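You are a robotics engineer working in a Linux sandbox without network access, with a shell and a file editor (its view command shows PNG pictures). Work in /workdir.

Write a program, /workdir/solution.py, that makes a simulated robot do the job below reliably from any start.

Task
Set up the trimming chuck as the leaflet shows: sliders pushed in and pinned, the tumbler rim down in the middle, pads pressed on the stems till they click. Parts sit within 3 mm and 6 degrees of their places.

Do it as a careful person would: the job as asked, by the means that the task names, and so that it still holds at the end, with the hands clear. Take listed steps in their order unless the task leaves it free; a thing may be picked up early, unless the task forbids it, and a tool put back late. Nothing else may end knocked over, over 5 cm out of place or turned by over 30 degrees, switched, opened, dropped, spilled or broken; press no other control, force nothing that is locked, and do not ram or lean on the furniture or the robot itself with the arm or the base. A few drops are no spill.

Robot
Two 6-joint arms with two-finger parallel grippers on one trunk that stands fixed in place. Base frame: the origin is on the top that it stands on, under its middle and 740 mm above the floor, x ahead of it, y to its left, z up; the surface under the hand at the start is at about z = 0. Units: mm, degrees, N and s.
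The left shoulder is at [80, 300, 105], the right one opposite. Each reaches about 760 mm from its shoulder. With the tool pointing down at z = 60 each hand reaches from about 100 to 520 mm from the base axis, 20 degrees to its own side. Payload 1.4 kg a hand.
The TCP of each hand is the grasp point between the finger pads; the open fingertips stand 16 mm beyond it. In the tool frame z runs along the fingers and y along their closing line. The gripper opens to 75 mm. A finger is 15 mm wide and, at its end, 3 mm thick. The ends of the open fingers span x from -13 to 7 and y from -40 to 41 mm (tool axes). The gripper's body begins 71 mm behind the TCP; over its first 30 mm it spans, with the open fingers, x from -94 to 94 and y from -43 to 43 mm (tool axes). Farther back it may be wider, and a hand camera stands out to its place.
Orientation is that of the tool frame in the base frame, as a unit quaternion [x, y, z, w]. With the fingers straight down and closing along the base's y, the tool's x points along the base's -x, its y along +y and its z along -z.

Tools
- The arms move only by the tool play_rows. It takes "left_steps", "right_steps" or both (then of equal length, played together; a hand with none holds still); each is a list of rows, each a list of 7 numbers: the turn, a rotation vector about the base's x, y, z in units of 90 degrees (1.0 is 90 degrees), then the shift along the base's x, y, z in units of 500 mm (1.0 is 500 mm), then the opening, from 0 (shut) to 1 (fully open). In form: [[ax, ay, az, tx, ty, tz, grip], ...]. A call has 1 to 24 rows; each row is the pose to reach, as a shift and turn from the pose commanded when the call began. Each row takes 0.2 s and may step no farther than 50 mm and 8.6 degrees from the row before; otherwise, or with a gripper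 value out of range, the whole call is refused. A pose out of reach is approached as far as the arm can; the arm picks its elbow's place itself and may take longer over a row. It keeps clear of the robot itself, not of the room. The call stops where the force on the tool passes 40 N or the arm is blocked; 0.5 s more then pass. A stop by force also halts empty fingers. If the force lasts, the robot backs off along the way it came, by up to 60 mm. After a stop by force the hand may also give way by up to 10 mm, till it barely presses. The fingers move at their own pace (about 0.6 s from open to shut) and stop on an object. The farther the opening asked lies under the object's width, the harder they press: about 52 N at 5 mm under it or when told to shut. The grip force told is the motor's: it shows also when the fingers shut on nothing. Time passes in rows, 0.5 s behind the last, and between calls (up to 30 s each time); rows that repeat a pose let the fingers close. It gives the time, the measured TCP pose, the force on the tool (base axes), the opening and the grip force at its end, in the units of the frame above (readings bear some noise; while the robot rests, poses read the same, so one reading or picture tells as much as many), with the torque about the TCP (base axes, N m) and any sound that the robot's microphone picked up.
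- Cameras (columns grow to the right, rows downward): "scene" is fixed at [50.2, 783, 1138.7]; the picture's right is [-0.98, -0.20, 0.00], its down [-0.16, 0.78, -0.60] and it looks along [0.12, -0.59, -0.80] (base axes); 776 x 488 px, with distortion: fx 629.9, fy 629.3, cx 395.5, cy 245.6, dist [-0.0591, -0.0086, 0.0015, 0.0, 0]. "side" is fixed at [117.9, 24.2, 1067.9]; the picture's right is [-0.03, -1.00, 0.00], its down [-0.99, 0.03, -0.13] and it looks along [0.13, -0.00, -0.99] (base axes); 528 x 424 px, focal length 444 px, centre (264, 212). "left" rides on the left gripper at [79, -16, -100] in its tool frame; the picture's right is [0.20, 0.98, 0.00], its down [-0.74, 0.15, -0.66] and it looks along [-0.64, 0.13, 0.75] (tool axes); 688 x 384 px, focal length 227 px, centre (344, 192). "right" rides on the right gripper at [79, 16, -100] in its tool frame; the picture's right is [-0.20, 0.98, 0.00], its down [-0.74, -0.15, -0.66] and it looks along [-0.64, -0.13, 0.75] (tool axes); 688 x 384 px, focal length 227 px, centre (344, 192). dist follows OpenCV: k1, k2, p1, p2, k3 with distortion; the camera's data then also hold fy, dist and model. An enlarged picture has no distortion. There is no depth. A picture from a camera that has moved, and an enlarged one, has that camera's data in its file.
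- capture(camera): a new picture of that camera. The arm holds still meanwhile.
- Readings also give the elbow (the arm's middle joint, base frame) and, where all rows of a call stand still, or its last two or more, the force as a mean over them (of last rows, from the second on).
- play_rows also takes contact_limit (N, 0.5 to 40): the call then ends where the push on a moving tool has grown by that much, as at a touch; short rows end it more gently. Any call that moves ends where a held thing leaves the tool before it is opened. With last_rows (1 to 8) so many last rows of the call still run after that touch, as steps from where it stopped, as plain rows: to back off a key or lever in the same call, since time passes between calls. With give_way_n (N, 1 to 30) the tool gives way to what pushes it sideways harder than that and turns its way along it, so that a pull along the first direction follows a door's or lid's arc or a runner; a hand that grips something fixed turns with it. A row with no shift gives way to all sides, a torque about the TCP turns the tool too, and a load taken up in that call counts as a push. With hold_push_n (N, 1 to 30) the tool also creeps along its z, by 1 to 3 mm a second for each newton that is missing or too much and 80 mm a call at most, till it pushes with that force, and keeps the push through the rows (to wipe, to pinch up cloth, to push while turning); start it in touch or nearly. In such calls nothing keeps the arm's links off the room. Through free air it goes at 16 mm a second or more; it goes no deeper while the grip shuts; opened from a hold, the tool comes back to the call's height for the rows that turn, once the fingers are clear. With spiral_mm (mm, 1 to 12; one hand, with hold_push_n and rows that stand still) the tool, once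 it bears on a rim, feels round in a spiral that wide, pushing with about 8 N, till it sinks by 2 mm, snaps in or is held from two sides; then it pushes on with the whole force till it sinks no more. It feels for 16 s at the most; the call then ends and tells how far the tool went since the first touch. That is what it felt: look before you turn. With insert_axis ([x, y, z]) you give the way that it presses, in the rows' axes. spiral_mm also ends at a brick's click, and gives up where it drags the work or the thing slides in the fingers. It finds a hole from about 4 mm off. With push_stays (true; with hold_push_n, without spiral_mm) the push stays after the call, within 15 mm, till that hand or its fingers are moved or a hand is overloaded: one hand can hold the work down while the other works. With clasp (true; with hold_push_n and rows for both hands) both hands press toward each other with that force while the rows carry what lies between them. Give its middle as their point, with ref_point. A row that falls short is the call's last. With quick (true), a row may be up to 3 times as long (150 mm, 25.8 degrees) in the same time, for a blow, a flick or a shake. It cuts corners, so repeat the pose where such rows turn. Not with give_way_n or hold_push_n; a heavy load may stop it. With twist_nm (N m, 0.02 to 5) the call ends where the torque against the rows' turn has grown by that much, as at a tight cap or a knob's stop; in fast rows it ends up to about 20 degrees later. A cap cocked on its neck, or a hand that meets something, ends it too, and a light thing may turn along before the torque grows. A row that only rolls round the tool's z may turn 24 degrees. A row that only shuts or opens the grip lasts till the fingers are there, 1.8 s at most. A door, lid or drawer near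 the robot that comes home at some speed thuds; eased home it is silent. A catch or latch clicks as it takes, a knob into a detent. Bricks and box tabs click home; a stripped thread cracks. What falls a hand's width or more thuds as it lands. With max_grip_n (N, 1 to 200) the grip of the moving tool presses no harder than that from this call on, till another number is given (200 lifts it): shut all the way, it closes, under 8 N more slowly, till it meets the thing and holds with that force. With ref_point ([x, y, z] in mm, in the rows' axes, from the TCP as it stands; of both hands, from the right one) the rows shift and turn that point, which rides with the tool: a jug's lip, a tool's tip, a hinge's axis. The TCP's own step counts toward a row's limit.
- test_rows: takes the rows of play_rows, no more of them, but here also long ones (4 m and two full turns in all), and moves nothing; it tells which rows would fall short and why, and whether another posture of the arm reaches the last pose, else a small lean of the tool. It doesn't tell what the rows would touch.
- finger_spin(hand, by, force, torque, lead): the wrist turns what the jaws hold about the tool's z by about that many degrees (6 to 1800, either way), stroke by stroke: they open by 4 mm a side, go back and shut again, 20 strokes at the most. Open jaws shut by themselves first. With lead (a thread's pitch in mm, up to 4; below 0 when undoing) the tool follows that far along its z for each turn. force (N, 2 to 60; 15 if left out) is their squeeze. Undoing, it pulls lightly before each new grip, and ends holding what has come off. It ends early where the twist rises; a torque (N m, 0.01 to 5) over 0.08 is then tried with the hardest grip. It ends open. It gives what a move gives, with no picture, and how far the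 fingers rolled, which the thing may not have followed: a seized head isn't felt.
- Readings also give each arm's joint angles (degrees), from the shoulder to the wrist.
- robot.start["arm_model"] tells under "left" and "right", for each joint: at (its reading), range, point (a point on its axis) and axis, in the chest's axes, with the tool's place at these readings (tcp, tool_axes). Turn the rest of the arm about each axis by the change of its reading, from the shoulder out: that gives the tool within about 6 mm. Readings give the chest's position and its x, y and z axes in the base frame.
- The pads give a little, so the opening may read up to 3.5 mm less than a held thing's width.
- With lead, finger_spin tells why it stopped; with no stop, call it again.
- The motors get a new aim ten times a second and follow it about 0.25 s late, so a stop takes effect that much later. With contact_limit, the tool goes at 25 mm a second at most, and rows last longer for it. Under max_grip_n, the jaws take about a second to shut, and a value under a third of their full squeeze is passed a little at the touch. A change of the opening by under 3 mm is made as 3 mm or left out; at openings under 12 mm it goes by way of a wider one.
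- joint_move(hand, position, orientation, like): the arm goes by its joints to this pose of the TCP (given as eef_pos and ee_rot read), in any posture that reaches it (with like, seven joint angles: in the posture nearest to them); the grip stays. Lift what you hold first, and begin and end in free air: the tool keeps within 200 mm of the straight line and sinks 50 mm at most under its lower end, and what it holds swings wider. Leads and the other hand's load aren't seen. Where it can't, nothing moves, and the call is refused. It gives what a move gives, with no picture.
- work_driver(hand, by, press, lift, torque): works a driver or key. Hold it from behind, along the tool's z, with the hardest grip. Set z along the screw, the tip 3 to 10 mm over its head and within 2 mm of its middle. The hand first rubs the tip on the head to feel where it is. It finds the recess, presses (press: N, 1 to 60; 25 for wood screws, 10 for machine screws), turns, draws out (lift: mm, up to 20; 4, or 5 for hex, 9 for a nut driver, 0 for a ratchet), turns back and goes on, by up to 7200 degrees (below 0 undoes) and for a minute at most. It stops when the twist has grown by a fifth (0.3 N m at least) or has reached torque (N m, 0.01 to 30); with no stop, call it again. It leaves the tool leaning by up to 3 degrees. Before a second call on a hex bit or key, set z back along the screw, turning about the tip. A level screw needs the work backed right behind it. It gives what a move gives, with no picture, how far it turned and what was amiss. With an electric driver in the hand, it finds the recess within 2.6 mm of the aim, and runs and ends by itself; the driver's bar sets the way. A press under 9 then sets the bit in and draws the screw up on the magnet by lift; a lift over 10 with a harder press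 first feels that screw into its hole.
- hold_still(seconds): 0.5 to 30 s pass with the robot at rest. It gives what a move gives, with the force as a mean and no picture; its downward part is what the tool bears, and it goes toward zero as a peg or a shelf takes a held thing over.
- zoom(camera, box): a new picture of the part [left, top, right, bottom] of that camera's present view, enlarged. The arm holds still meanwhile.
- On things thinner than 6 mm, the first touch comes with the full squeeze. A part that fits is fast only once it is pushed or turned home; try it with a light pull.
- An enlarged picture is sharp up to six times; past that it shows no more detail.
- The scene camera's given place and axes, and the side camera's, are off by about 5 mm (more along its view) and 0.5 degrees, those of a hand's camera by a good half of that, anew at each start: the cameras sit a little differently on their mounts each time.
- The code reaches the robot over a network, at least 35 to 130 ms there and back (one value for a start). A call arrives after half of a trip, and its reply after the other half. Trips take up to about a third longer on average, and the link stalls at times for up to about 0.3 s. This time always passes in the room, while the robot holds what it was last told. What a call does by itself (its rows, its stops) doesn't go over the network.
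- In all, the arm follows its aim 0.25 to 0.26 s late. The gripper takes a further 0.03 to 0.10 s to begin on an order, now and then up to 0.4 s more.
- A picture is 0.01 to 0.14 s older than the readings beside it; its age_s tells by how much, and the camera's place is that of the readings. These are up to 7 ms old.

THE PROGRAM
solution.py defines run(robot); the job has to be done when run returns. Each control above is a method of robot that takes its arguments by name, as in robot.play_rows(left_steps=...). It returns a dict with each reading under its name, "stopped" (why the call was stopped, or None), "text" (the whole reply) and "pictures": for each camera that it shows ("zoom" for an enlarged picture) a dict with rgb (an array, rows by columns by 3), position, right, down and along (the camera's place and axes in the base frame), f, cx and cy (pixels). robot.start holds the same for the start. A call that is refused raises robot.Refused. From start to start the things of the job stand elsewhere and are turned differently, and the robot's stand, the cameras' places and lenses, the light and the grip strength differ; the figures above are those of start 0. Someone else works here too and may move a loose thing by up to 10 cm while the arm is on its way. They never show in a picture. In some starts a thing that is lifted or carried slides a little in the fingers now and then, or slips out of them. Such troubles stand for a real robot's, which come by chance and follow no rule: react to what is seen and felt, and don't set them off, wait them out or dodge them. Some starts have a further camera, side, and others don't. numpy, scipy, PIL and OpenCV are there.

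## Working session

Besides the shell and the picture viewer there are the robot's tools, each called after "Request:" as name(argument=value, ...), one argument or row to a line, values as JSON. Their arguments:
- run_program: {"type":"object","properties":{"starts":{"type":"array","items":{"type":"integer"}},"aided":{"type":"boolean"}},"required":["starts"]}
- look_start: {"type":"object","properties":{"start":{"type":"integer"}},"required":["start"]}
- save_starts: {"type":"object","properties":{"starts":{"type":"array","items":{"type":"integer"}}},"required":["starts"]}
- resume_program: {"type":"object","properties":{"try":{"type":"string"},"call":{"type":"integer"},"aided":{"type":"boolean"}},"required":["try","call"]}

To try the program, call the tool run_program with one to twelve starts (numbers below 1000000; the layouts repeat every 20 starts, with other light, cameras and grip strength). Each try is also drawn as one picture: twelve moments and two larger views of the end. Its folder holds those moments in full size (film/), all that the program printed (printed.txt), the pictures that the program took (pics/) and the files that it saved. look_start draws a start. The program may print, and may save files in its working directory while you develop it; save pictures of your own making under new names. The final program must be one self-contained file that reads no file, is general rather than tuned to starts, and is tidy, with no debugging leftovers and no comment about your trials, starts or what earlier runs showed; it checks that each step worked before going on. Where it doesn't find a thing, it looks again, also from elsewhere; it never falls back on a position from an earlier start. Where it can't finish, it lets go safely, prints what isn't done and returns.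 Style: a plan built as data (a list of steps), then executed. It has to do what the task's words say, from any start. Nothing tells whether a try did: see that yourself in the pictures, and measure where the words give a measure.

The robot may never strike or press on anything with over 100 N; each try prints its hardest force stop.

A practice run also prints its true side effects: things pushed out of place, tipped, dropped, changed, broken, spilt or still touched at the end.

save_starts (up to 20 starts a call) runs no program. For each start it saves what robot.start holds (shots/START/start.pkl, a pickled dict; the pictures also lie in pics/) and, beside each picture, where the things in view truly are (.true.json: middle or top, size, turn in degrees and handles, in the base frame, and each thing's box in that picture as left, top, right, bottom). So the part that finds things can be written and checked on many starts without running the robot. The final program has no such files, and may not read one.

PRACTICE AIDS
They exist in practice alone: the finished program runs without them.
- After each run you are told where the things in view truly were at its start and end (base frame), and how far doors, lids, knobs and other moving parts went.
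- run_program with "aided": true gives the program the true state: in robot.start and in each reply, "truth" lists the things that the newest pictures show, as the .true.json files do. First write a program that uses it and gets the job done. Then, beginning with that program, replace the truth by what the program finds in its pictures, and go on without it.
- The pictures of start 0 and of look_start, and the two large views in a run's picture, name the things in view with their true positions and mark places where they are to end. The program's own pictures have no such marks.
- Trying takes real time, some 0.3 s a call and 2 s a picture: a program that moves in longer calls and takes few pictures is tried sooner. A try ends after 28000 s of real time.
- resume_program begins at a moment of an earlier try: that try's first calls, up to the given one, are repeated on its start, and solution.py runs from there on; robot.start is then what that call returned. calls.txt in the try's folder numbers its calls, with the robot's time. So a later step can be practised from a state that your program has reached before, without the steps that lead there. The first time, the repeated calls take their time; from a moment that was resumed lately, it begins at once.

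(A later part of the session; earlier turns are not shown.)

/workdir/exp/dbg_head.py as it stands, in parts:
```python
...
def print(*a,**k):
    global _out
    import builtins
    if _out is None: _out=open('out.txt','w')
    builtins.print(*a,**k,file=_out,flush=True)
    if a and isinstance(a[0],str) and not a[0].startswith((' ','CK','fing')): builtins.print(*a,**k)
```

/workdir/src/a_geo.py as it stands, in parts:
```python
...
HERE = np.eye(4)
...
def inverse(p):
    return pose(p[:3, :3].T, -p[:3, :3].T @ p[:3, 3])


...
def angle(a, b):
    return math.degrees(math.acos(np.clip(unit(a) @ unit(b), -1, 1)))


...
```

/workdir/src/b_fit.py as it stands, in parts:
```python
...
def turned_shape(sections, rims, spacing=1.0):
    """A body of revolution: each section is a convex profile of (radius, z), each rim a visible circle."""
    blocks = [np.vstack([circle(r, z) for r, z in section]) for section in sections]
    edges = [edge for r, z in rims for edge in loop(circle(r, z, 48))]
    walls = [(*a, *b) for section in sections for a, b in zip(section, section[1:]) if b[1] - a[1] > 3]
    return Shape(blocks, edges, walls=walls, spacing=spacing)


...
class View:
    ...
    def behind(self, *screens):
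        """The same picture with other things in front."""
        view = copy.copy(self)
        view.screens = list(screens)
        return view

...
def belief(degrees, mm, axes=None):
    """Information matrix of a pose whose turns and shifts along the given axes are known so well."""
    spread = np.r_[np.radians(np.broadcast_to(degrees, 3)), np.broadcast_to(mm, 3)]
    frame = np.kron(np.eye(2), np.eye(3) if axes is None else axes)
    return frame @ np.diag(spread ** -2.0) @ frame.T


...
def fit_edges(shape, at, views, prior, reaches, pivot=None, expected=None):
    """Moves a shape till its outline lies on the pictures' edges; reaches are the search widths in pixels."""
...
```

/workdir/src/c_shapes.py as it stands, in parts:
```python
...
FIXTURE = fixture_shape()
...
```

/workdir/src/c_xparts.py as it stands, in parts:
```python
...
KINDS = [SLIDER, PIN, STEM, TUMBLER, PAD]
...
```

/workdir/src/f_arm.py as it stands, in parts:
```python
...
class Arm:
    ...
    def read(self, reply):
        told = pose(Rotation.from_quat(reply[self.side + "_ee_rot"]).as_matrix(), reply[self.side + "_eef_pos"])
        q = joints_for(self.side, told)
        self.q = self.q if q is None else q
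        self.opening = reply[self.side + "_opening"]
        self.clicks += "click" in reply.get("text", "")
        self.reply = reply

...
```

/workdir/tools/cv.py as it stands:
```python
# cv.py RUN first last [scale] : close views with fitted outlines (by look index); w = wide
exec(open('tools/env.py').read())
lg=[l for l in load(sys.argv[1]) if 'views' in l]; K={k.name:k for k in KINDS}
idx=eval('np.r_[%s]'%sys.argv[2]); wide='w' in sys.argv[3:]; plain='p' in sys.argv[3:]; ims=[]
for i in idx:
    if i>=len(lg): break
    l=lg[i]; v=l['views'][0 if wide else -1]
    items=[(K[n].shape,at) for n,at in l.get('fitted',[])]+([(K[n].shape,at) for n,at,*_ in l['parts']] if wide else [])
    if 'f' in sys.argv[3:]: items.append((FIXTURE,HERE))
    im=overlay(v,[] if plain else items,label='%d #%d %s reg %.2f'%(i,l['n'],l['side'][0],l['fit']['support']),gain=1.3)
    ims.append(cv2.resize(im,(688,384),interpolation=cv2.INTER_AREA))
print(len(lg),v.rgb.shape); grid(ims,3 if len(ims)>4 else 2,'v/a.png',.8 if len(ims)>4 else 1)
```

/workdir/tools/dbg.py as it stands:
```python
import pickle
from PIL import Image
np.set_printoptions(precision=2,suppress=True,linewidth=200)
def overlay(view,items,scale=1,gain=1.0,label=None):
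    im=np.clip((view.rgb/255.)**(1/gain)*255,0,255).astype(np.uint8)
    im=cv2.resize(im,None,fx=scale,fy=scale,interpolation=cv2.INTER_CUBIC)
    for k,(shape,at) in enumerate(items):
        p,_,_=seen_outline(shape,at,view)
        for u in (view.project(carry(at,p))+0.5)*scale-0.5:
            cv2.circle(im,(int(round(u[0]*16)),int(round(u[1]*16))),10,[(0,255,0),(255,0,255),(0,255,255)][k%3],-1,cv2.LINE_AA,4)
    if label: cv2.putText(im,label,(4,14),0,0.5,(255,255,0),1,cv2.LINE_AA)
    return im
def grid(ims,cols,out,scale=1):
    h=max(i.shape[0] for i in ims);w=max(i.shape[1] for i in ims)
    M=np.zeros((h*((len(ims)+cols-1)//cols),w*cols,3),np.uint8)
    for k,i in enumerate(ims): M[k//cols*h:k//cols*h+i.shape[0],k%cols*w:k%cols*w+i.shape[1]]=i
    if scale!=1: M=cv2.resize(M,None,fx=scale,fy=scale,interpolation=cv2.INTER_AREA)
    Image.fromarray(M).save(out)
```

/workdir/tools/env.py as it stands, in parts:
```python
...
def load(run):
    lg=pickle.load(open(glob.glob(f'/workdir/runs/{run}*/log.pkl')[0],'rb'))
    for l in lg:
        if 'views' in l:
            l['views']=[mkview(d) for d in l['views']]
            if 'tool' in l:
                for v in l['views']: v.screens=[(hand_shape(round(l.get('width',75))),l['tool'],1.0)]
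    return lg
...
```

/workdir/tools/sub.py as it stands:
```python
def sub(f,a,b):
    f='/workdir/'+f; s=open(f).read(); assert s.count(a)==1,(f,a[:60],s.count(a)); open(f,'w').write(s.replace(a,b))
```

```bash
cd /workdir; cat runs/018_start1/out.txt; python tools/cv.py 018 "2:6,17:21,32:36"
```

```text
 take pin left 2 3.6153934677821775
   study pin [-19.87 265.02  29.19] tilt 0 merit 0.93 first 0.93
   study pin [-19.92 265.06  29.13] tilt 0 merit 0.86 first 0.86
   id tumbler new [  4. 538.  49.] tilt 15 merit 0.16 views 1
   closed 16.5 59.6 [ 0.44  0.   -0.47]
   regard 0.80 99 [-0.65  0.11  0.37] [ 0.24 -0.8   0.  ] trim [0.32 0.65 0.05]
     approach [ 0.09 -0.04 -1.28] [ 0.46 -2.18  5.18 -4.22 -1.18 -1.67]
   regard 0.83 104 [ 0.37 -0.06 -0.35] [0.06 0.89 0.  ] trim [-0.96 -1.55 -0.3 ]
     approach [ 0.19  0.7  -0.33] [ 0.46 -2.06  4.96 -4.13 -1.18 -1.67]
     approach [ 0.75 -0.25 -0.02] [ 0.46 -2.06  4.96 -4.13 -1.18 -1.67]
     slid [0.01 0.23 1.03]
     press 5.0 N short -0.7 [-1.34 -0.55 -0.66] [-2.3, 3.1, 2.5] 0
     press 8.0 N short -1.0 [-0.5  -0.41 -1.  ] [-2.3, 5.0, 5.3] 0
   regard 0.98 88 [-0.   -0.02 -0.02] [-0.04 -0.08 -0.  ] trim [1.17 1.04 0.39]
   held at [-0.38 -0.11  0.21]
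   inspect 0.97 164 [-0.31 -0.19  0.08] 0.1 felt [-0.38 -0.11  0.21]
CK pin2 155 t=236 cpu=5
 take pin left 0 3.554237959699889
   study pin [ 90.37 264.9   29.19] tilt 0 merit 0.89 first 0.89
   study pin [ 90.65 265.    28.85] tilt 0 merit 0.88 first 0.88
   closed 16.5 59.4 [-0.96  0.   -0.84]
   regard 0.87 118 [-0.95  0.08 -0.25] [-0.02 -0.7   0.  ] trim [-0.14  0.44  0.25]
     approach [-0.76  0.87 -0.6 ] [ 0.41 -2.48  6.21 -4.98 -1.23 -1.62]
   regard 0.91 123 [ 0.15 -0.03 -0.16] [-0.01  0.25  0.  ] trim [-0.25 -0.76 -0.36]
     approach [0.7  0.52 0.08] [ 0.4  -2.28  5.84 -4.81 -1.23 -1.61]
     approach [ 0.18 -0.64 -0.63] [ 0.4  -2.28  5.84 -4.81 -1.23 -1.61]
     slid [0.14 0.48 1.78]
     press 5.0 N short -0.6 [-0.68 -0.62 -0.64] [-3.6, 2.1, 2.3] 0
     press 8.0 N short -1.0 [-0.1   0.   -1.03] [1.8, -1.7, 8.3] 0
   regard 0.97 73 [ 0.08 -0.02 -0.07] [ 0.05  0.14 -0.01] trim [0.41 1.07 0.36]
   held at [-0.16  0.41  0.07]
   inspect 0.99 149 [-0.35  0.32  0.28] 0.1 felt [-0.16  0.41  0.07]
CK pin0 182 t=274 cpu=7
 take pin left 1 4.571054004628205
   study pin [ 35.07 265.05  29.03] tilt 0 merit 0.88 first 0.88
   study pin [ 34.99 265.1   28.91] tilt 0 merit 0.87 first 0.87
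   id tumbler new [  3. 512.  24.] tilt 95 merit 0.29 views 1
     approach [ 0.59 -0.41 -0.04] [ 0.44 -0.73  2.81 -3.29 -1.25 -1.65]
   closed 16.5 60.1 [ 0.57  0.   -0.14]
   regard 0.88 128 [-0.38  0.01 -0.04] [ 0.1   0.18 -0.02] trim [-0.43  0.53  0.24]
     approach [-0.5   0.08 -0.83] [ 0.54 -1.21  3.28 -3.24 -1.27 -1.75]
   regard 0.88 128 [-0.01 -0.    0.01] [-0.03 -0.1   0.01] trim [-0.35 -0.99  0.04]
     approach [-0.07 -0.58 -0.44] [ 0.54 -1.18  3.25 -3.25 -1.26 -1.74]
     slid [0.19 0.9  0.1 ]
     press 5.0 N short -0.1 [-0.36 -0.12 -0.09] [-0.5, 0.4, 3.8] 0
     press 8.0 N short -0.2 [-0.2   0.1  -0.19] [-0.5, -0.2, 6.8] 0
   regard 0.98 104 [-0.08  0.01  0.09] [-0.04 -0.02  0.01] trim [ 0.13  0.2  -0.23]
   held at [ 0.16 -0.44  0.06]
   inspect 0.95 161 [ 0.12 -0.37 -0.03] 0.2 felt [ 0.16 -0.44  0.06]
CK pin1 209 t=310 cpu=9
 take stem right 2 2.0468690158357212
   study stem [  -9.9  -174.98   41.8 ] tilt 0 merit 0.95 first 0.95
   study stem [  -9.81 -174.87   41.73] tilt 0 merit 0.94 first 0.94
   closed 10.8 60.2 [-0.23  0.   -0.61]
   regard 0.96 240 [ 0.07 -0.03 -0.59] [ 0.17  0.27 -0.03] trim [ 0.15 -0.7   1.28]
     approach [-0.88  0.49 -0.6 ] [ 0.45 -2.26  5.46 -4.42 -1.26 -1.66]
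   regard 0.94 235 [ 0.12  0.03 -0.18] [-0.04 -0.06  0.01] trim [ 0.3   0.12 -0.81]
     approach [-0.08 -0.72 -1.61] [ 0.45 -2.19  5.33 -4.36 -1.26 -1.66]
     approach [-0.53  0.79 -0.53] [ 0.45 -2.19  5.33 -4.36 -1.26 -1.66]
     approach [-0.   -0.09 -0.22] [ 0.45 -2.19  5.33 -4.36 -1.26 -1.66]
     slid [-0.54  0.18  1.28]
     press 5.0 N short 0.5 [-0.03 -0.22  0.49] [0.4, 1.0, 3.2] 0
     press 8.0 N short -0.1 [ 0.1  -0.61 -0.1 ] [-0.5, -0.8, 6.7] 0
   regard 0.94 162 [ 0.03 -0.02 -0.16] [-0.04 -0.37  0.01] trim [-0.89  0.56  0.63]
   held at [-0.13 -0.17  1.81]
   inspect 0.96 264 [-0.39 -0.23  1.5 ] 0.3 felt [-0.13 -0.17  1.81]
CK stem2 238 t=353 cpu=11
 take stem right 1 2.591385886807794
   study stem [  40.29 -174.91   41.85] tilt 0 merit 0.94 first 0.94
   study stem [  40.35 -174.84   41.83] tilt 0 merit 0.95 first 0.95
     approach [-0.17  0.29  1.14] [ 0.43 -0.68  2.95 -3.5  -1.32 -1.62]
   closed 10.8 59.8 [0.38 0.   1.07]
   regard 0.97 249 [ 0.06 -0.03 -0.99] [ 0.2   0.45 -0.07] trim [ 0.05 -0.74 -0.04]
     approach [-1.74 -0.65 -1.73] [ 0.41 -2.59  6.38 -5.02 -1.33 -1.61]
   regard 0.96 246 [ 0.1   0.02 -0.16] [-0.03 -0.09  0.01] trim [ 0.21  0.14 -0.21]
     approach [ 0.2  -0.46 -0.33] [ 0.41 -2.47  6.16 -4.92 -1.32 -1.61]
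     slid [0.02 0.7  2.67]
     press 5.0 N short 0.2 [ 0.13 -1.13  0.22] [-3.7, -3.9, 1.7] 0
     press 8.0 N short -0.4 [ 0.4  -0.21 -0.4 ] [-0.1, -0.3, 8.1] 0
   regard 0.90 157 [-0.04 -0.   -0.07] [-0.05 -0.42  0.02] trim [-1.22  0.69  0.58]
   held at [-0.18  0.31  1.7 ]
   inspect 0.94 254 [-0.09  0.15  1.67] 0.5 felt [-0.18  0.31  1.7 ]
CK stem1 265 t=390 cpu=13
 take stem right 0 2.5934525090586287
   study stem [  90.18 -174.96   41.95] tilt 0 merit 0.96 first 0.96
   study stem [  90.2  -174.92   41.96] tilt 0 merit 0.95 first 0.95
     approach [0.65 0.76 1.04] [ 0.39 -0.84  3.27 -3.67 -1.31 -1.58]
   closed 10.6 60.1 [1.24 0.   0.65]
   regard 0.96 248 [-0.12 -0.05 -0.83] [-0.06 -0.56  0.02] trim [ 0.33 -0.86  0.71]
     approach [-1.69 -0.48 -1.28] [ 0.4  -0.89  3.42 -2.55 -1.33 -1.58]
   regard 0.95 246 [ 0.11  0.02 -0.16] [ 0.01 -0.08 -0.  ] trim [ 0.19  0.22 -0.5 ]
     approach [ 0.06 -0.05 -1.68] [ 0.4  -0.78  3.23 -2.46 -1.33 -1.58]
     slid [-0.64  0.1   1.97]
     press 5.0 N short 1.0 [-0.23 -0.41  0.96] [3.3, 3.5, 5.3] 0
     press 8.0 N short 0.0 [-0.59 -0.01  0.05] [1.3, 1.1, 7.5] 0
     press 8.0 N short -0.1 [-0.29 -0.41 -0.14] [-2.2, -0.9, 6.2] 0
   regard 0.95 168 [ 0.09  0.02 -0.19] [ 0.01 -0.29 -0.  ] trim [-0.1  -0.24 -0.06]
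   held at [-0.73 -0.31  1.83]
   inspect 0.95 256 [-0.35 -0.02  1.51] 0.1 felt [-0.73 -0.31  1.83]
CK stem0 293 t=429 cpu=15
 take tumbler left 0 3.136124561421099
   study tumbler [-178.98 -151.05   41.53] tilt 0 merit 0.89 first 0.89
   study tumbler [-178.43 -151.26   41.29] tilt 0 merit 0.93 first 0.93
   closed 46.0 15.4 [-0.47  0.   -0.55]
   regard 0.96 260 [-0.01  0.04 -2.46] [ 0.05 -0.33 -0.02] trim [-0.85 -0.33  0.41]
     approach [-1.93  2.78 -4.05] [ 0.53 -1.71  4.31 -3.76 -1.34 -1.72]
   regard 0.94 240 [ 0.44 -0.09 -0.33] [ 0.03  0.28 -0.01] trim [-0.29 -0.16  0.07]
     approach [-0.42  0.67 -1.38] [ 0.52 -1.65  4.23 -3.74 -1.34 -1.71]
     approach [-1.02  0.68  0.14] [ 0.52 -1.65  4.23 -3.74 -1.34 -1.71]
     approach [ 0.19 -0.36 -0.61] [ 0.52 -1.65  4.23 -3.74 -1.34 -1.71]
     slid [-0.03  0.22  0.07]
     press 3.0 N short 0.0 [-0.86 -0.6   0.03] [-0.2, 1.1, 0.3] 0
     press 3.0 N short -0.0 [ 0.01 -0.21 -0.04] [-0.3, 0.4, 0.9] 0
   regard 0.90 224 [ 0.06 -0.01 -0.02] [-0.03 -0.42  0.01] trim [ 0.71  1.31 -0.26]
   held at [-0.04  0.12  0.21]
   inspect 0.90 250 [ 0.05 -0.01  0.33] 0.5 felt [-0.04  0.12  0.21]
CK tumbler0 323 t=475 cpu=17
 take pad right 2 3.5003839219574195
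   study pad [ -39.27 -309.2    21.03] tilt 0 merit 0.94 first 0.94
   study pad [ -39.62 -309.17   21.19] tilt 0 merit 0.96 first 0.96
   closed 30.6 59.2 [-0.79  0.   -0.59]
   regard 0.60 99 [-1.07  0.27  0.88] [ 0.32 -0.55 -0.06] trim [-0.04  0.23  0.41]
     approach [-0.55  0.99 -0.7 ] [ 0.41 -2.38  5.75 -4.61 -1.24 -1.62]
   regard 0.90 142 [ 0.91 -0.39 -1.28] [-0.16  0.61  0.03] trim [ 0.35 -0.15 -0.8 ]
     approach [-0.51 -0.66 -0.25] [ 0.4  -2.19  5.4  -4.45 -1.24 -1.61]
     approach [-0.49 -0.71 -0.14] [ 0.4  -2.19  5.4  -4.45 -1.24 -1.61]
     approach [ 0.4  -0.35  0.67] [ 0.4  -2.19  5.4  -4.45 -1.24 -1.61]
     slid [-0.08  0.5   1.86]
     press 5.0 N short 0.8 [0.33 0.19 0.77] [-0.5, -1.3, 2.7] 0
     press 24.0 N short -3.5 [-0.95  0.44 -3.45] [1.2, 1.1, 22.7] 0
   regard 0.90 141 [ 0.02 -0.03 -0.05] [-0.04  0.    0.01] trim [ 0.07 -0.25  0.86]
   held at [-0.74  0.1   0.99]
   inspect 0.96 228 [-1.1   0.13  0.69] 0.1 felt [-0.74  0.1   0.99]
CK pad2 352 t=520 cpu=21
 take pad left 1 5.625939314750315
48 (384, 688, 3)
```

View /workdir/v/a.png

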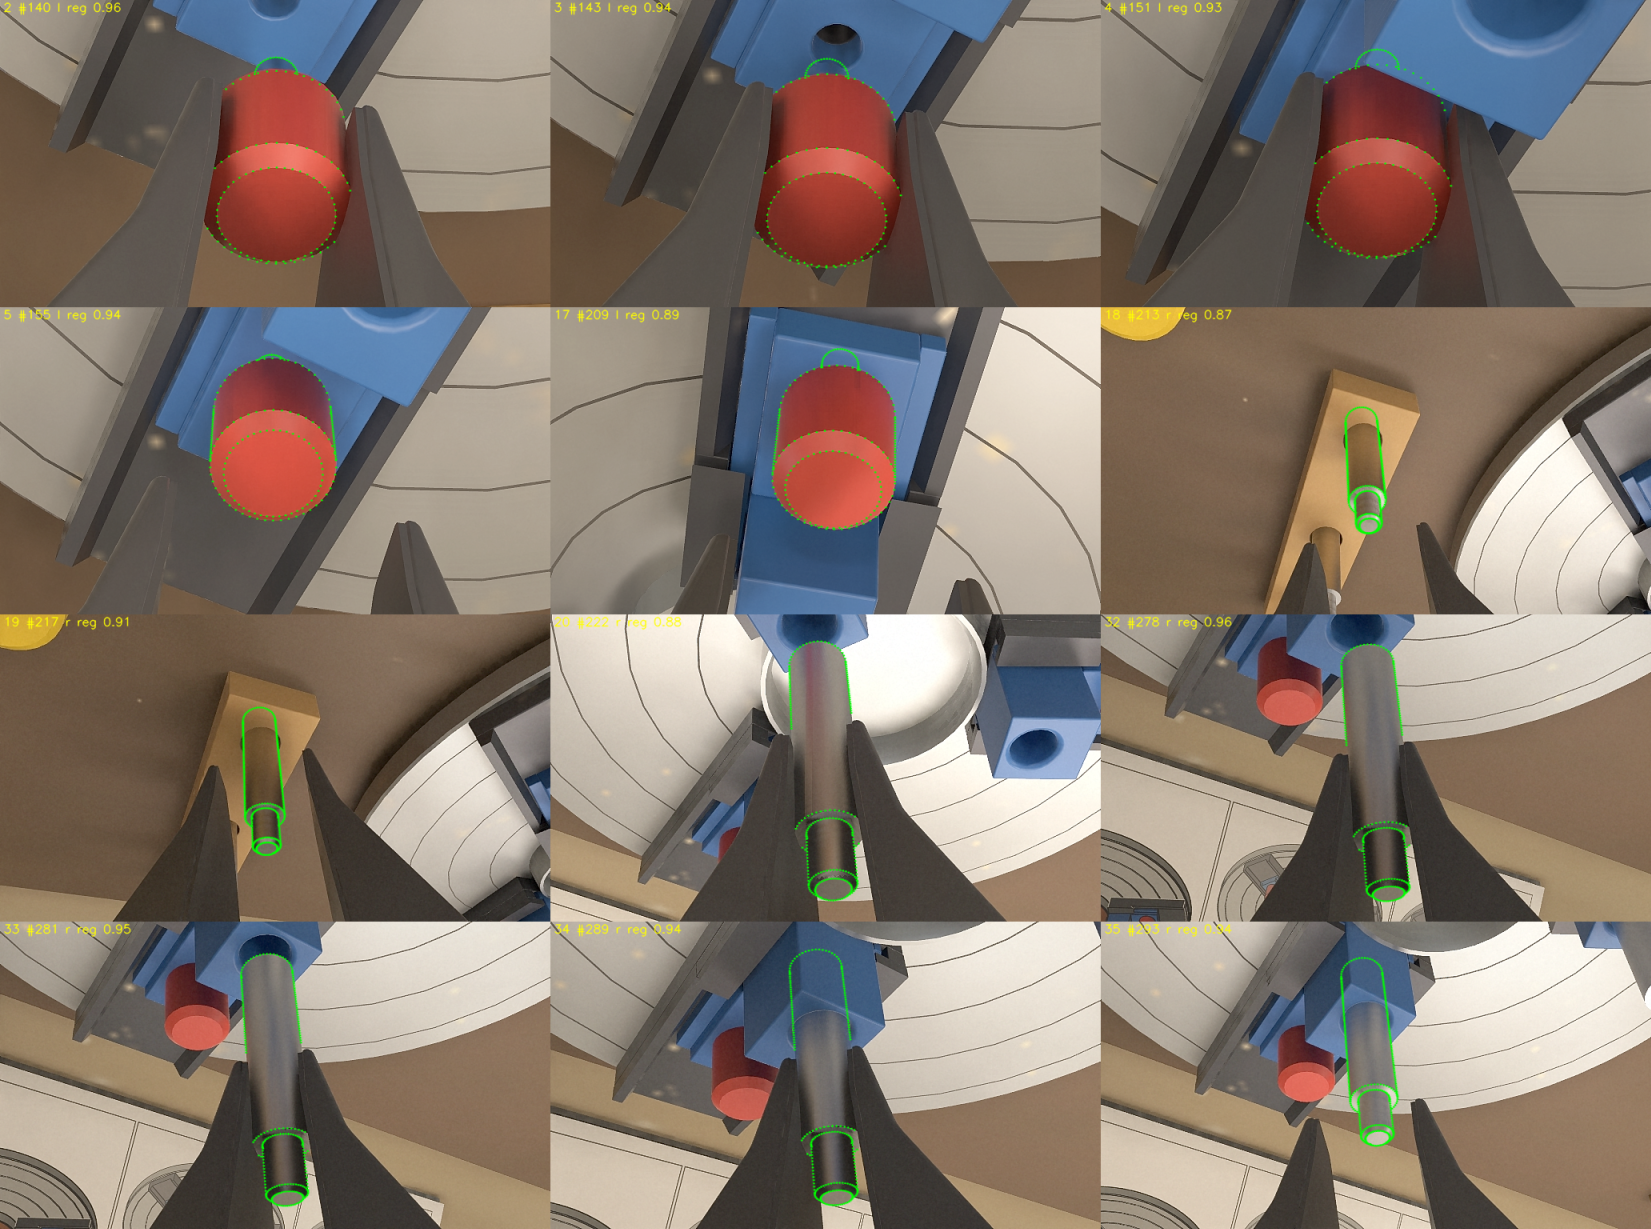

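```bash
cd /workdir; python - <<'E'
import pickle,json
c=pickle.load(open('runs/018_start1/calls.pkl','rb'))
keys=set()
for n,name,k,r in c: keys|=set(r)
print(keys)
for n,name,k,r in c:
    t=r.get('text','')
    ex=[l for l in t.split('\n') if not l.startswith(('left','right','time','chest'))]
    if name=='play_rows' and ex: print(n,ex)
for n,name,k,r in c[-14:]:
    print(n,name,k,{a:b for a,b in r.items() if a in('time_s','right_opening','right_eef_pos','right_ft_force','stopped')})
t=json.load(open('shots/1/pics/000_side.true.json')) if 0 else None
E
ls shots/1 shots/1/pics; python -c "
import json,glob
for t in json.load(open(glob.glob('shots/1/pics/*scene*.true.json')[0]))['things'][:20] if isinstance(json.load(open(glob.glob('shots/1/pics/*scene*.true.json')[0])),dict) else json.load(open(glob.glob('shots/1/pics/*scene*.true.json')[0])): print(t)" | cut -c1-260; python tools/cv.py 018 "36:48"
```

```text
{"right joints allow a turn about the tool's z of", '1.75 times; it has an f, cx and cy of its own', 'left_joint angles', '3.58 times; it has an f, cx and cy of its own', '2.02 times; it has an f, cx and cy of its own', '5.37 times; it has an f, cx and cy of its own', 'text', '3.28 times; it has an f, cx and cy of its own', 'left_ee_rot', '3.66 times; it has an f, cx and cy of its own', '3.43 times; it has an f, cx and cy of its own', '3.26 times; it has an f, cx and cy of its own', 'left_grip_force', '3.42 times; it has an f, cx and cy of its own', '4.12 times; it has an f, cx and cy of its own', '4.08 times; it has an f, cx and cy of its own', '4.63 times; it has an f, cx and cy of its own', 'left_wrist_torque', 'right_grip_force', 'right_eef_pos', '5.41 times; it has an f, cx and cy of its own', 'chest axes', '2.84 times; it has an f, cx and cy of its own',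 '2.90 times; it has an f, cx and cy of its own', '4.00 times; it has an f, cx and cy of its own', '4.27 times; it has an f, cx and cy of its own', 'taken', "left joints allow a turn about the tool's z of", 'time_s', 'left_elbow', 'right_joint angles', '3.68 times; it has an f, cx and cy of its own', '2.41 times; it has an f, cx and cy of its own', 'right_elbow', '5.88 times; it has an f, cx and cy of its own', '3.69 times; it has an f, cx and cy of its own', 'right_wrist_torque', 'left_ft_force', 'stopped', 'heard', 'left_mean force', 'right_mean force', '6.00 times; it has an f, cx and cy of its own', '5.98 times; it has an f, cx and cy of its own', 'right_opening', 'right_ee_rot', '2.36 times; it has an f, cx and cy of its own', '3.37 times; it has an f, cx and cy of its own', '3.62 times; it has an f, cx and cy of its own', '2.01 times; it has an f, cx and cy of its own', 'left_eef_pos', '4.07 times; it has an f, cx and cy of its own', '3.84 times; it has an f, cx and cy of its own', '2.03 times; it has an f, cx and cy of its own', 'right_ft_force', 'chest position', '1.79 times; it has an f, cx and cy of its own', '1.51 times; it has an f, cx and cy of its own', 'left_opening', '4.04 times; it has an f, cx and cy of its own'}
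345 ['heard: snap']
340 play_rows {} {'stopped': None, 'time_s': 501.4, 'right_eef_pos': [332.2, 13.8, 126.2], 'right_ft_force': [6.4, 6.2, 2.6], 'right_opening': 32.1}
341 play_rows {} {'stopped': None, 'time_s': 504.0, 'right_eef_pos': [332.3, 13.7, 126.3], 'right_ft_force': [3.9, 3.7, 1.4], 'right_opening': 32.1}
342 play_rows {} {'stopped': None, 'time_s': 506.6, 'right_eef_pos': [333.1, 14.0, 127.1], 'right_ft_force': [2.5, 3.6, 1.8], 'right_opening': 32.1}
343 play_rows {} {'stopped': None, 'time_s': 509.3, 'right_eef_pos': [332.5, 15.1, 113.8], 'right_ft_force': [4.5, 3.9, 4.0], 'right_opening': 32.1}
344 play_rows {} {'stopped': None, 'time_s': 511.7, 'right_eef_pos': [332.9, 14.8, 112.7], 'right_ft_force': [-0.5, -1.3, 2.7], 'right_opening': 32.1}
345 play_rows {} {'stopped': None, 'time_s': 514.5, 'right_eef_pos': [331.9, 15.3, 108.5], 'right_ft_force': [1.2, 1.1, 22.7], 'right_opening': 32.1}
346 play_rows {} {'stopped': None, 'time_s': 515.9, 'right_eef_pos': [332.7, 15.6, 112.0], 'right_ft_force': [-3.4, -5.1, 0.0], 'right_opening': 32.1}
347 capture {'camera': 'right'} {'stopped': None}
348 zoom {'camera': 'right', 'box': [285, 136, 412, 207]} {'stopped': None}
349 play_rows {} {'stopped': None, 'time_s': 517.8, 'right_eef_pos': [333.1, 15.4, 112.2], 'right_ft_force': [-1.3, -1.3, -0.5], 'right_opening': 43.1}
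350 play_rows {} {'stopped': None, 'time_s': 519.8, 'right_eef_pos': [331.7, 9.1, 144.8], 'right_ft_force': [-2.7, -2.8, -3.1], 'right_opening': 43.1}
351 capture {'camera': 'right'} {'stopped': None}
352 zoom {'camera': 'right', 'box': [277, 102, 425, 185]} {'stopped': None}
353 play_rows {} {'stopped': None, 'time_s': 524.6, 'right_eef_pos': [258.4, -416.9, 183.5], 'right_ft_force': [1.6, -0.1, 2.7], 'right_opening': 43.1}
shots/1:
pics
start.pkl

shots/1/pics:
000_left.json
000_left.png
000_left.true.json
000_right.json
000_right.png
000_right.true.json
000_scene.json
000_scene.png
000_scene.true.json
000_side.json
000_side.png
000_side.true.json
{'name': 'jaw slider', 'centre': [488.0, 234.0, 26.0], 'size': [54.0, 30.0, 28.0], 'yaw': -165.0, 'tilt': 0, 'foot_top_z': [12.0, 40.0], 'box': [298, 318, 321, 331]}
{'name': 'locking pin', 'centre': [445.0, 315.0, 30.0], 'size': [18.0, 18.0, 33.0], 'yaw': -90.0, 'tilt': 0, 'foot_top_z': [13.0, 46.0], 'box': [323, 343, 331, 352]}
{'name': 'jaw stem', 'centre': [445.0, -125.0, 42.0], 'size': [12.0, 12.0, 60.0], 'yaw': -90.0, 'tilt': 0, 'foot_top_z': [12.0, 72.0], 'box': [321, 203, 326, 217]}
{'name': 'jaw slider', 'centre': [360.0, 225.0, 26.0], 'size': [54.0, 30.0, 28.0], 'yaw': 0.0, 'tilt': 0, 'foot_top_z': [12.0, 40.0], 'box': [349, 309, 370, 324]}
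{'name': 'locking pin', 'centre': [390.0, 315.0, 30.0], 'size': [18.0, 18.0, 33.0], 'yaw': -90.0, 'tilt': 0, 'foot_top_z': [13.0, 46.0], 'box': [345, 341, 353, 350]}
{'name': 'jaw stem', 'centre': [395.0, -125.0, 42.0], 'size': [12.0, 12.0, 60.0], 'yaw': -90.0, 'tilt': 0, 'foot_top_z': [12.0, 72.0], 'box': [338, 202, 343, 216]}
{'name': 'jaw slider', 'centre': [244.0, 226.0, 26.0], 'size': [54.0, 30.0, 28.0], 'yaw': 11.0, 'tilt': 0, 'foot_top_z': [12.0, 40.0], 'box': [393, 303, 416, 322]}
{'name': 'locking pin', 'centre': [335.0, 315.0, 30.0], 'size': [18.0, 18.0, 33.0], 'yaw': -90.0, 'tilt': 0, 'foot_top_z': [13.0, 46.0], 'box': [367, 339, 375, 349]}
{'name': 'jaw stem', 'centre': [345.0, -125.0, 42.0], 'size': [12.0, 12.0, 60.0], 'yaw': -90.0, 'tilt': 0, 'foot_top_z': [12.0, 72.0], 'box': [355, 201, 361, 214]}
{'name': 'upturned tumbler', 'centre': [175.0, -100.0, 43.0], 'size': [56.0, 56.0, 85.0], 'yaw': 138.0, 'tilt': 0, 'foot_top_z': [0.0, 85.0], 'box': [407, 196, 426, 228]}
{'name': 'jaw pad', 'centre': [478.0, -255.0, 22.0], 'size': [34.0, 34.0, 20.0], 'yaw': -180.0, 'tilt': 0, 'foot_top_z': [12.0, 32.0], 'box': [306, 178, 318, 190]}
{'name': 'jaw pad', 'centre': [315.0, -259.0, 22.0], 'size': [34.0, 34.0, 20.0], 'yaw': -73.0, 'tilt': 0, 'foot_top_z': [12.0, 32.0], 'box': [360, 174, 372, 185]}
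{'name': 'jaw pad', 'centre': [314.0, -205.0, 22.0], 'size': [34.0, 34.0, 20.0], 'yaw': 90.0, 'tilt': 0, 'foot_top_z': [12.0, 32.0], 'box': [361, 187, 373, 199]}
{'name': 'chuck plate', 'centre': [355.0, 50.0, 28.0], 'size': [240.0, 240.0, 32.0], 'yaw': -90.0, 'tilt': 0, 'foot_top_z': [12.0, 44.0], 'box': [321, 225, 401, 299]}
{'name': 'chuck board', 'centre': [355.0, 50.0, 14.0], 'size': [620.0, 280.0, 28.0], 'yaw': -90.0, 'tilt': 0, 'foot_top_z': [0.0, 28.0], 'box': [307, 180, 421, 371]}
{'name': 'chuck leaflet', 'centre': [637.0, 82.0, 133.0], 'size': [420.0, 193.0, 265.0], 'yaw': -91.0, 'tilt': 0, 'foot_top_z': [0.0, 265.0], 'box': [203, 160, 293, 354]}
48 (384, 688, 3)
```

View /workdir/v/a.png

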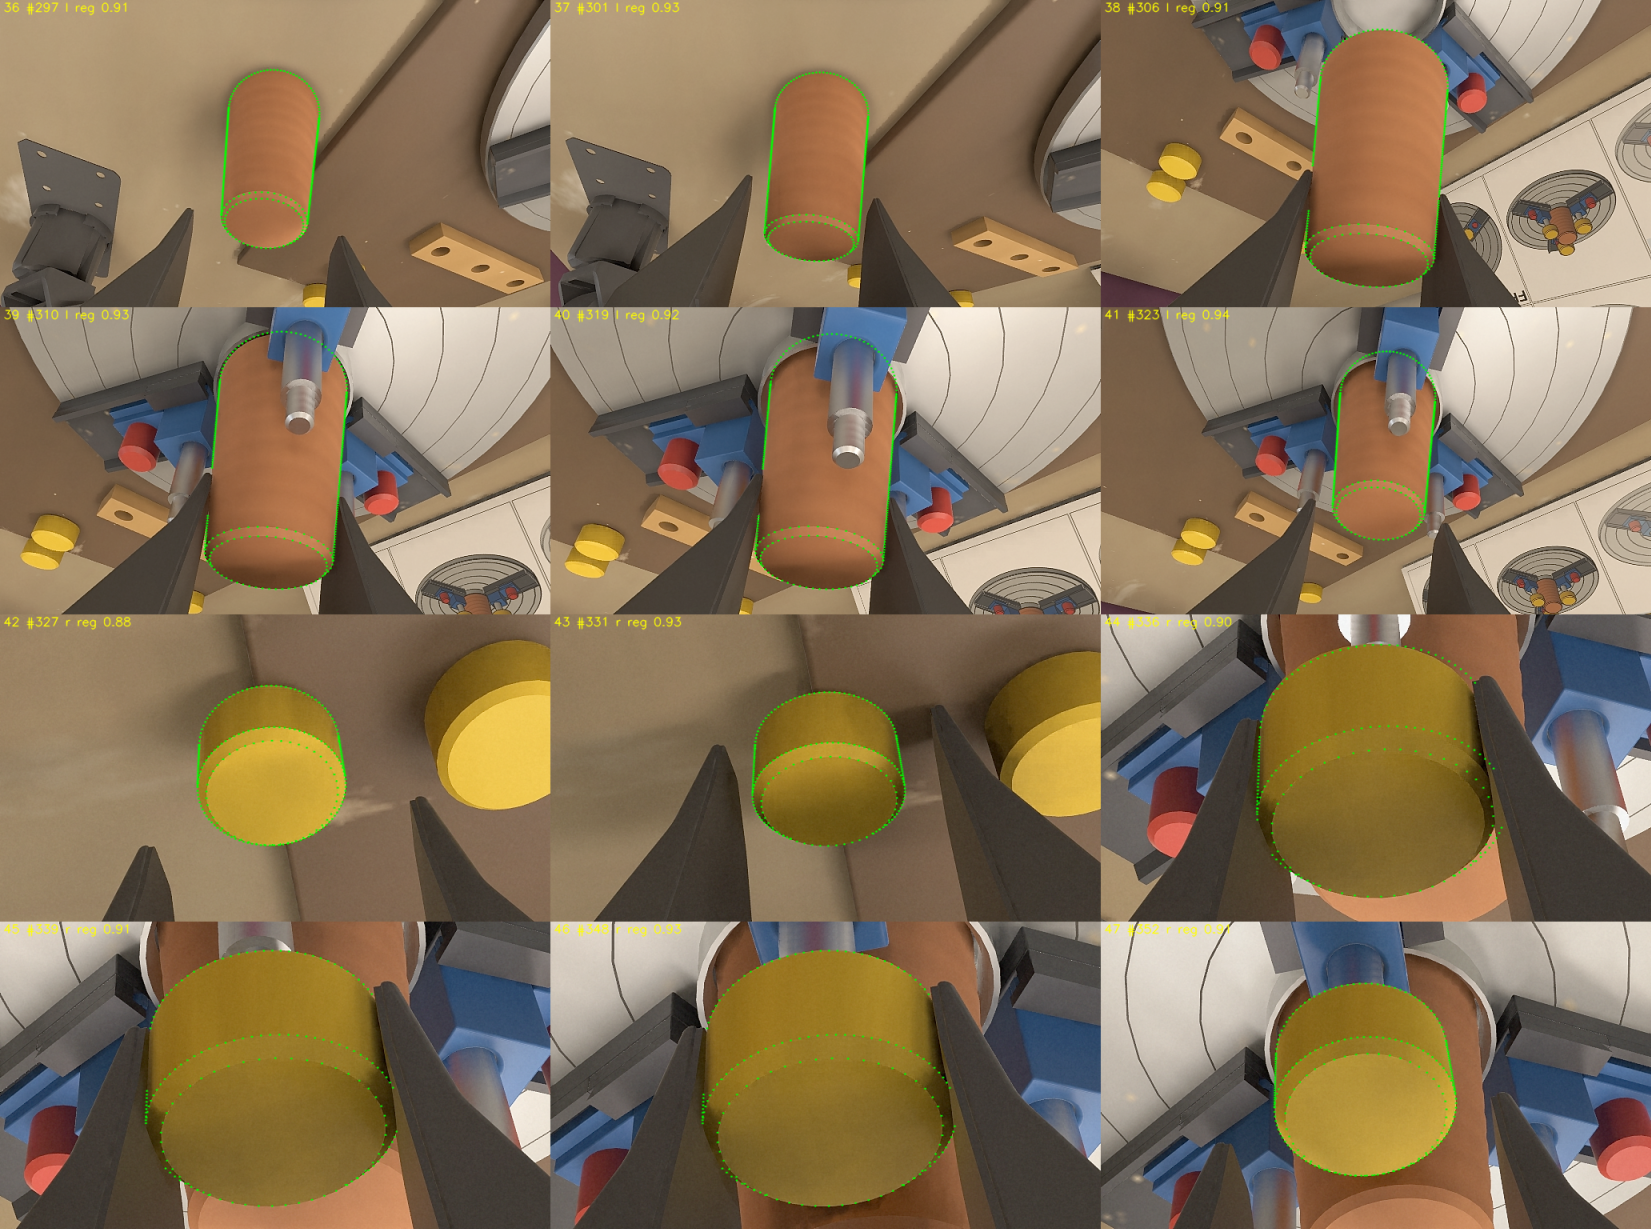

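```bash
cd /workdir
cat > tools/t3.py <<'E'
exec(open('tools/env.py').read())
lg=[l for l in load('018') if 'views' in l]
for cb,ct,cz in ((2,2,2),(1,2,2),(0.01,2,2),(0.01,2.5,2.5),(0.01,2,1.5),(0.01,2,3),(0.01,1.5,1.5),(0.5,2,2)):
    sh=turned_shape([[(17-cb,0),(17,cb),(17,20-cz),(17-ct,20)]],[(17,cb),(17,20-cz),(17-ct,20)])
    out=[]
    for i in (42,43,44,45,46,47):
        l=lg[i]; f=fit_edges(sh,l['fitted'][0][1],[l['views'][1]],belief(1,3),[10,6,4,3])
        out.append('%.2f z%.2f'%(f.support,f.at[2,3]))
    print(cb,ct,cz,out)
E
python tools/t3.py
```

```text
2 2 2 ['0.94 z10.97', '0.98 z11.20', '0.59 z118.48', '0.92 z108.52', '0.90 z90.99', '0.96 z90.69']
1 2 2 ['0.88 z10.50', '0.85 z10.97', '0.66 z117.30', '0.86 z107.51', '0.80 z90.00', '0.84 z90.42']
0.01 2 2 ['0.81 z10.80', '0.82 z11.05', '0.69 z115.65', '0.70 z108.24', '0.70 z90.67', '0.85 z90.55']
0.01 2.5 2.5 ['0.71 z11.31', '0.71 z11.59', '0.62 z116.99', '0.55 z108.39', '0.55 z91.16', '0.73 z91.07']
0.01 2 1.5 ['0.71 z10.30', '0.72 z10.79', '0.52 z116.33', '0.58 z108.00', '0.58 z90.61', '0.71 z90.03']
0.01 2 3 ['0.83 z11.50', '0.70 z12.05', '0.66 z116.41', '0.55 z106.99', '0.60 z88.83', '0.80 z91.45']
0.01 1.5 1.5 ['0.65 z10.24', '0.64 z10.55', '0.59 z115.64', '0.72 z105.28', '0.72 z87.80', '0.61 z90.09']
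0.5 2 2 ['0.81 z10.77', '0.84 z11.07', '0.70 z116.17', '0.71 z108.11', '0.65 z89.52', '0.85 z90.55']
```

```bash
cd /workdir; cat > tools/t3.py <<'E'
exec(open('tools/env.py').read())
lg=[l for l in load('018') if 'views' in l]
for r,rt,h0,h1,h2 in ((17,15,2,18,20),(16.85,14.85,2,18,20),(16.85,14.85,2.1,17.9,19.9),(16.8,14.9,2.1,17.9,19.9),(16.8,14.8,2.1,17.8,19.8),(16.7,14.7,2.1,17.8,19.8)):
    sh=turned_shape([[(15,0),(r,h0),(r,h1),(rt,h2)]],[(r,h0),(r,h1),(rt,h2)])
    out=[]
    for i in (42,43,45,46,47):
        l=lg[i]; f=fit_edges(sh,l['fitted'][0][1],[l['views'][1]],belief(1,3),[10,6,4,3])
        out.append('%.2f %s'%(f.support,f.at[:3,3].round(1)))
    print(r,rt,h0,h1,h2,out[:2],out[3:])
l=lg[44]; print(l['fitted'][0][1][:3,3], inverse(l['tool'])@l['fitted'][0][1], inverse(lg[45]['tool'])@lg[45]['fitted'][0][1])
E
python tools/t3.py
```

```text
17 15 2 18 20 ['0.94 [ -39.3 -309.2   11. ]', '0.98 [ -39.7 -309.2   11.2]'] ['0.90 [-20.  -34.9  91. ]', '0.96 [-19.8 -34.6  90.7]']
16.85 14.85 2 18 20 ['0.94 [ -40.1 -309.1   12.1]', '0.98 [ -40.4 -309.1   11.9]'] ['0.92 [-20.4 -35.4  91.6]', '0.96 [-20.3 -35.3  91.6]']
16.85 14.85 2.1 17.9 19.9 ['0.94 [ -40.2 -309.1   12.3]', '0.98 [ -40.6 -309.1   12.1]'] ['0.92 [-20.6 -35.6  91.9]', '0.95 [-20.4 -35.4  91.9]']
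16.8 14.9 2.1 17.9 19.9 ['0.94 [ -40.5 -309.1   12.6]', '0.99 [ -40.8 -309.1   12.3]'] ['0.89 [-20.7 -35.7  92. ]', '0.97 [-20.6 -35.6  92.2]']
16.8 14.8 2.1 17.8 19.8 ['0.94 [ -40.6 -309.1   12.8]', '0.98 [ -40.9 -309.    12.5]'] ['0.92 [-20.9 -35.9  92.3]', '0.95 [-20.6 -35.7  92.4]']
16.7 14.7 2.1 17.8 19.8 ['0.94 [ -41.1 -309.    13.5]', '0.98 [ -41.4 -309.    13. ]'] ['0.90 [-21.1 -36.2  92.7]', '0.95 [-21.  -36.1  93. ]']
[-19.72 -36.15 118.36] [[-0.99  0.   -0.16 -0.78]
 [ 0.    1.    0.01  0.22]
 [ 0.16  0.01 -0.99 20.11]
 [ 0.    0.    0.    1.  ]] [[-0.98  0.   -0.18  0.25]
 [-0.    1.    0.   -0.14]
 [ 0.18  0.   -0.98 18.84]
 [ 0.    0.    0.    1.  ]]
```

```bash
cd /workdir; cat > tools/t3.py <<'E'
exec(open('tools/env.py').read())
lg=[l for l in load('018') if 'views' in l]
for r0,r1,r2,h1 in ((28,21.2,19.3,83),(27.8,21.05,19.15,83),(27.8,21.2,19.3,83),(27.9,21.0,19.1,83),(27.7,21.0,19.1,83)):
    sh=turned_shape([[(r0,0),(r1,h1),(r2,85)]],[(r0,0),(r1,h1),(r2,85)],1.5)
    out=[]
    for i in (36,37,39,40,41):
        l=lg[i]; v=l['views'][1]; v=v.behind(*v.screens,(FIXTURE,HERE,-1),*[({k.name:k for k in KINDS}[n].shape,at,.3) for n,at,*_ in l['parts'] if n!='tumbler'])
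        f=fit_edges(sh,l['fitted'][0][1],[v],belief(1,3),[10,6,4,3])
        out.append('%.2f %s %.1f'%(f.support,f.at[:3,3].round(1),angle(f.at[:3,2],Z)))
    print(r0,r1,r2,out[:2],out[3:])
for r in (9,8.96,8.92):
    H=[(r,15),(r,31),(r-2,33)]
    sh=turned_shape([[(2, 0), (3, 1), (3, 15)], H], H); out=[]
    for i in (0,1,5,6,7,11,12,17):
        l=lg[i]; v=l['views'][1]
        f=fit_edges(sh,l['fitted'][0][1],[v],belief(.3,3),[10,6,4,3]); out.append('%.1f,%.1f,%.1f'%tuple(f.at[:3,3]))
    print(r,out)
E
python tools/t3.py
```

```text
28 21.2 19.3 ['0.95 [-179.  -150.8   -0.2] 0.8', '0.99 [-178.5 -151.    -0.6] 0.8'] ['0.90 [-0.   0.1 28.2] 0.2', '0.90 [ 0.1 -0.  28.3] 0.5']
27.8 21.05 19.15 ['0.95 [-179.3 -150.3    0.6] 1.0', '0.99 [-178.7 -150.5   -0.1] 1.0'] ['0.90 [-0.6  0.9 28.7] 0.1', '0.89 [-0.4  0.6 29. ] 0.5']
27.8 21.2 19.3 ['0.95 [-179.2 -150.4    0.1] 0.8', '0.99 [-178.7 -150.6   -0.4] 0.7'] ['0.88 [-0.5  0.7 28.4] 0.2', '0.90 [-0.3  0.5 28.6] 0.3']
27.9 21.0 19.1 ['0.95 [-179.2 -150.4    0.6] 1.2', '0.98 [-178.7 -150.6   -0. ] 1.1'] ['0.89 [-0.5  0.7 28.6] 0.3', '0.89 [-0.3  0.4 29.1] 0.7']
27.7 21.0 19.1 ['0.95 [-179.4 -150.     0.9] 1.1', '0.96 [-178.9 -150.1    0.1] 0.9'] ['0.90 [-0.9  1.2 28.8] 0.1', '0.89 [-0.7  1.  29.3] 0.5']
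9 ['-19.9,265.0,12.7', '-19.5,265.0,12.1', '-37.0,-63.7,28.8', '91.0,264.9,12.0', '91.3,265.1,11.8', '73.7,0.3,29.0', '35.3,265.1,12.2', '-36.7,64.4,28.7']
8.96 ['-20.2,265.0,13.3', '-19.8,265.0,12.5', '-37.0,-63.4,29.4', '90.6,264.8,12.5', '91.0,265.0,12.1', '73.2,0.3,29.5', '34.9,265.0,12.8', '-37.0,64.7,29.2']
8.92 ['-20.5,264.9,13.9', '-20.1,265.0,12.9', '-37.0,-63.1,29.9', '90.2,264.8,13.0', '90.7,265.0,12.4', '72.8,0.2,30.0', '34.6,264.9,13.3', '-37.2,65.0,29.7']
```

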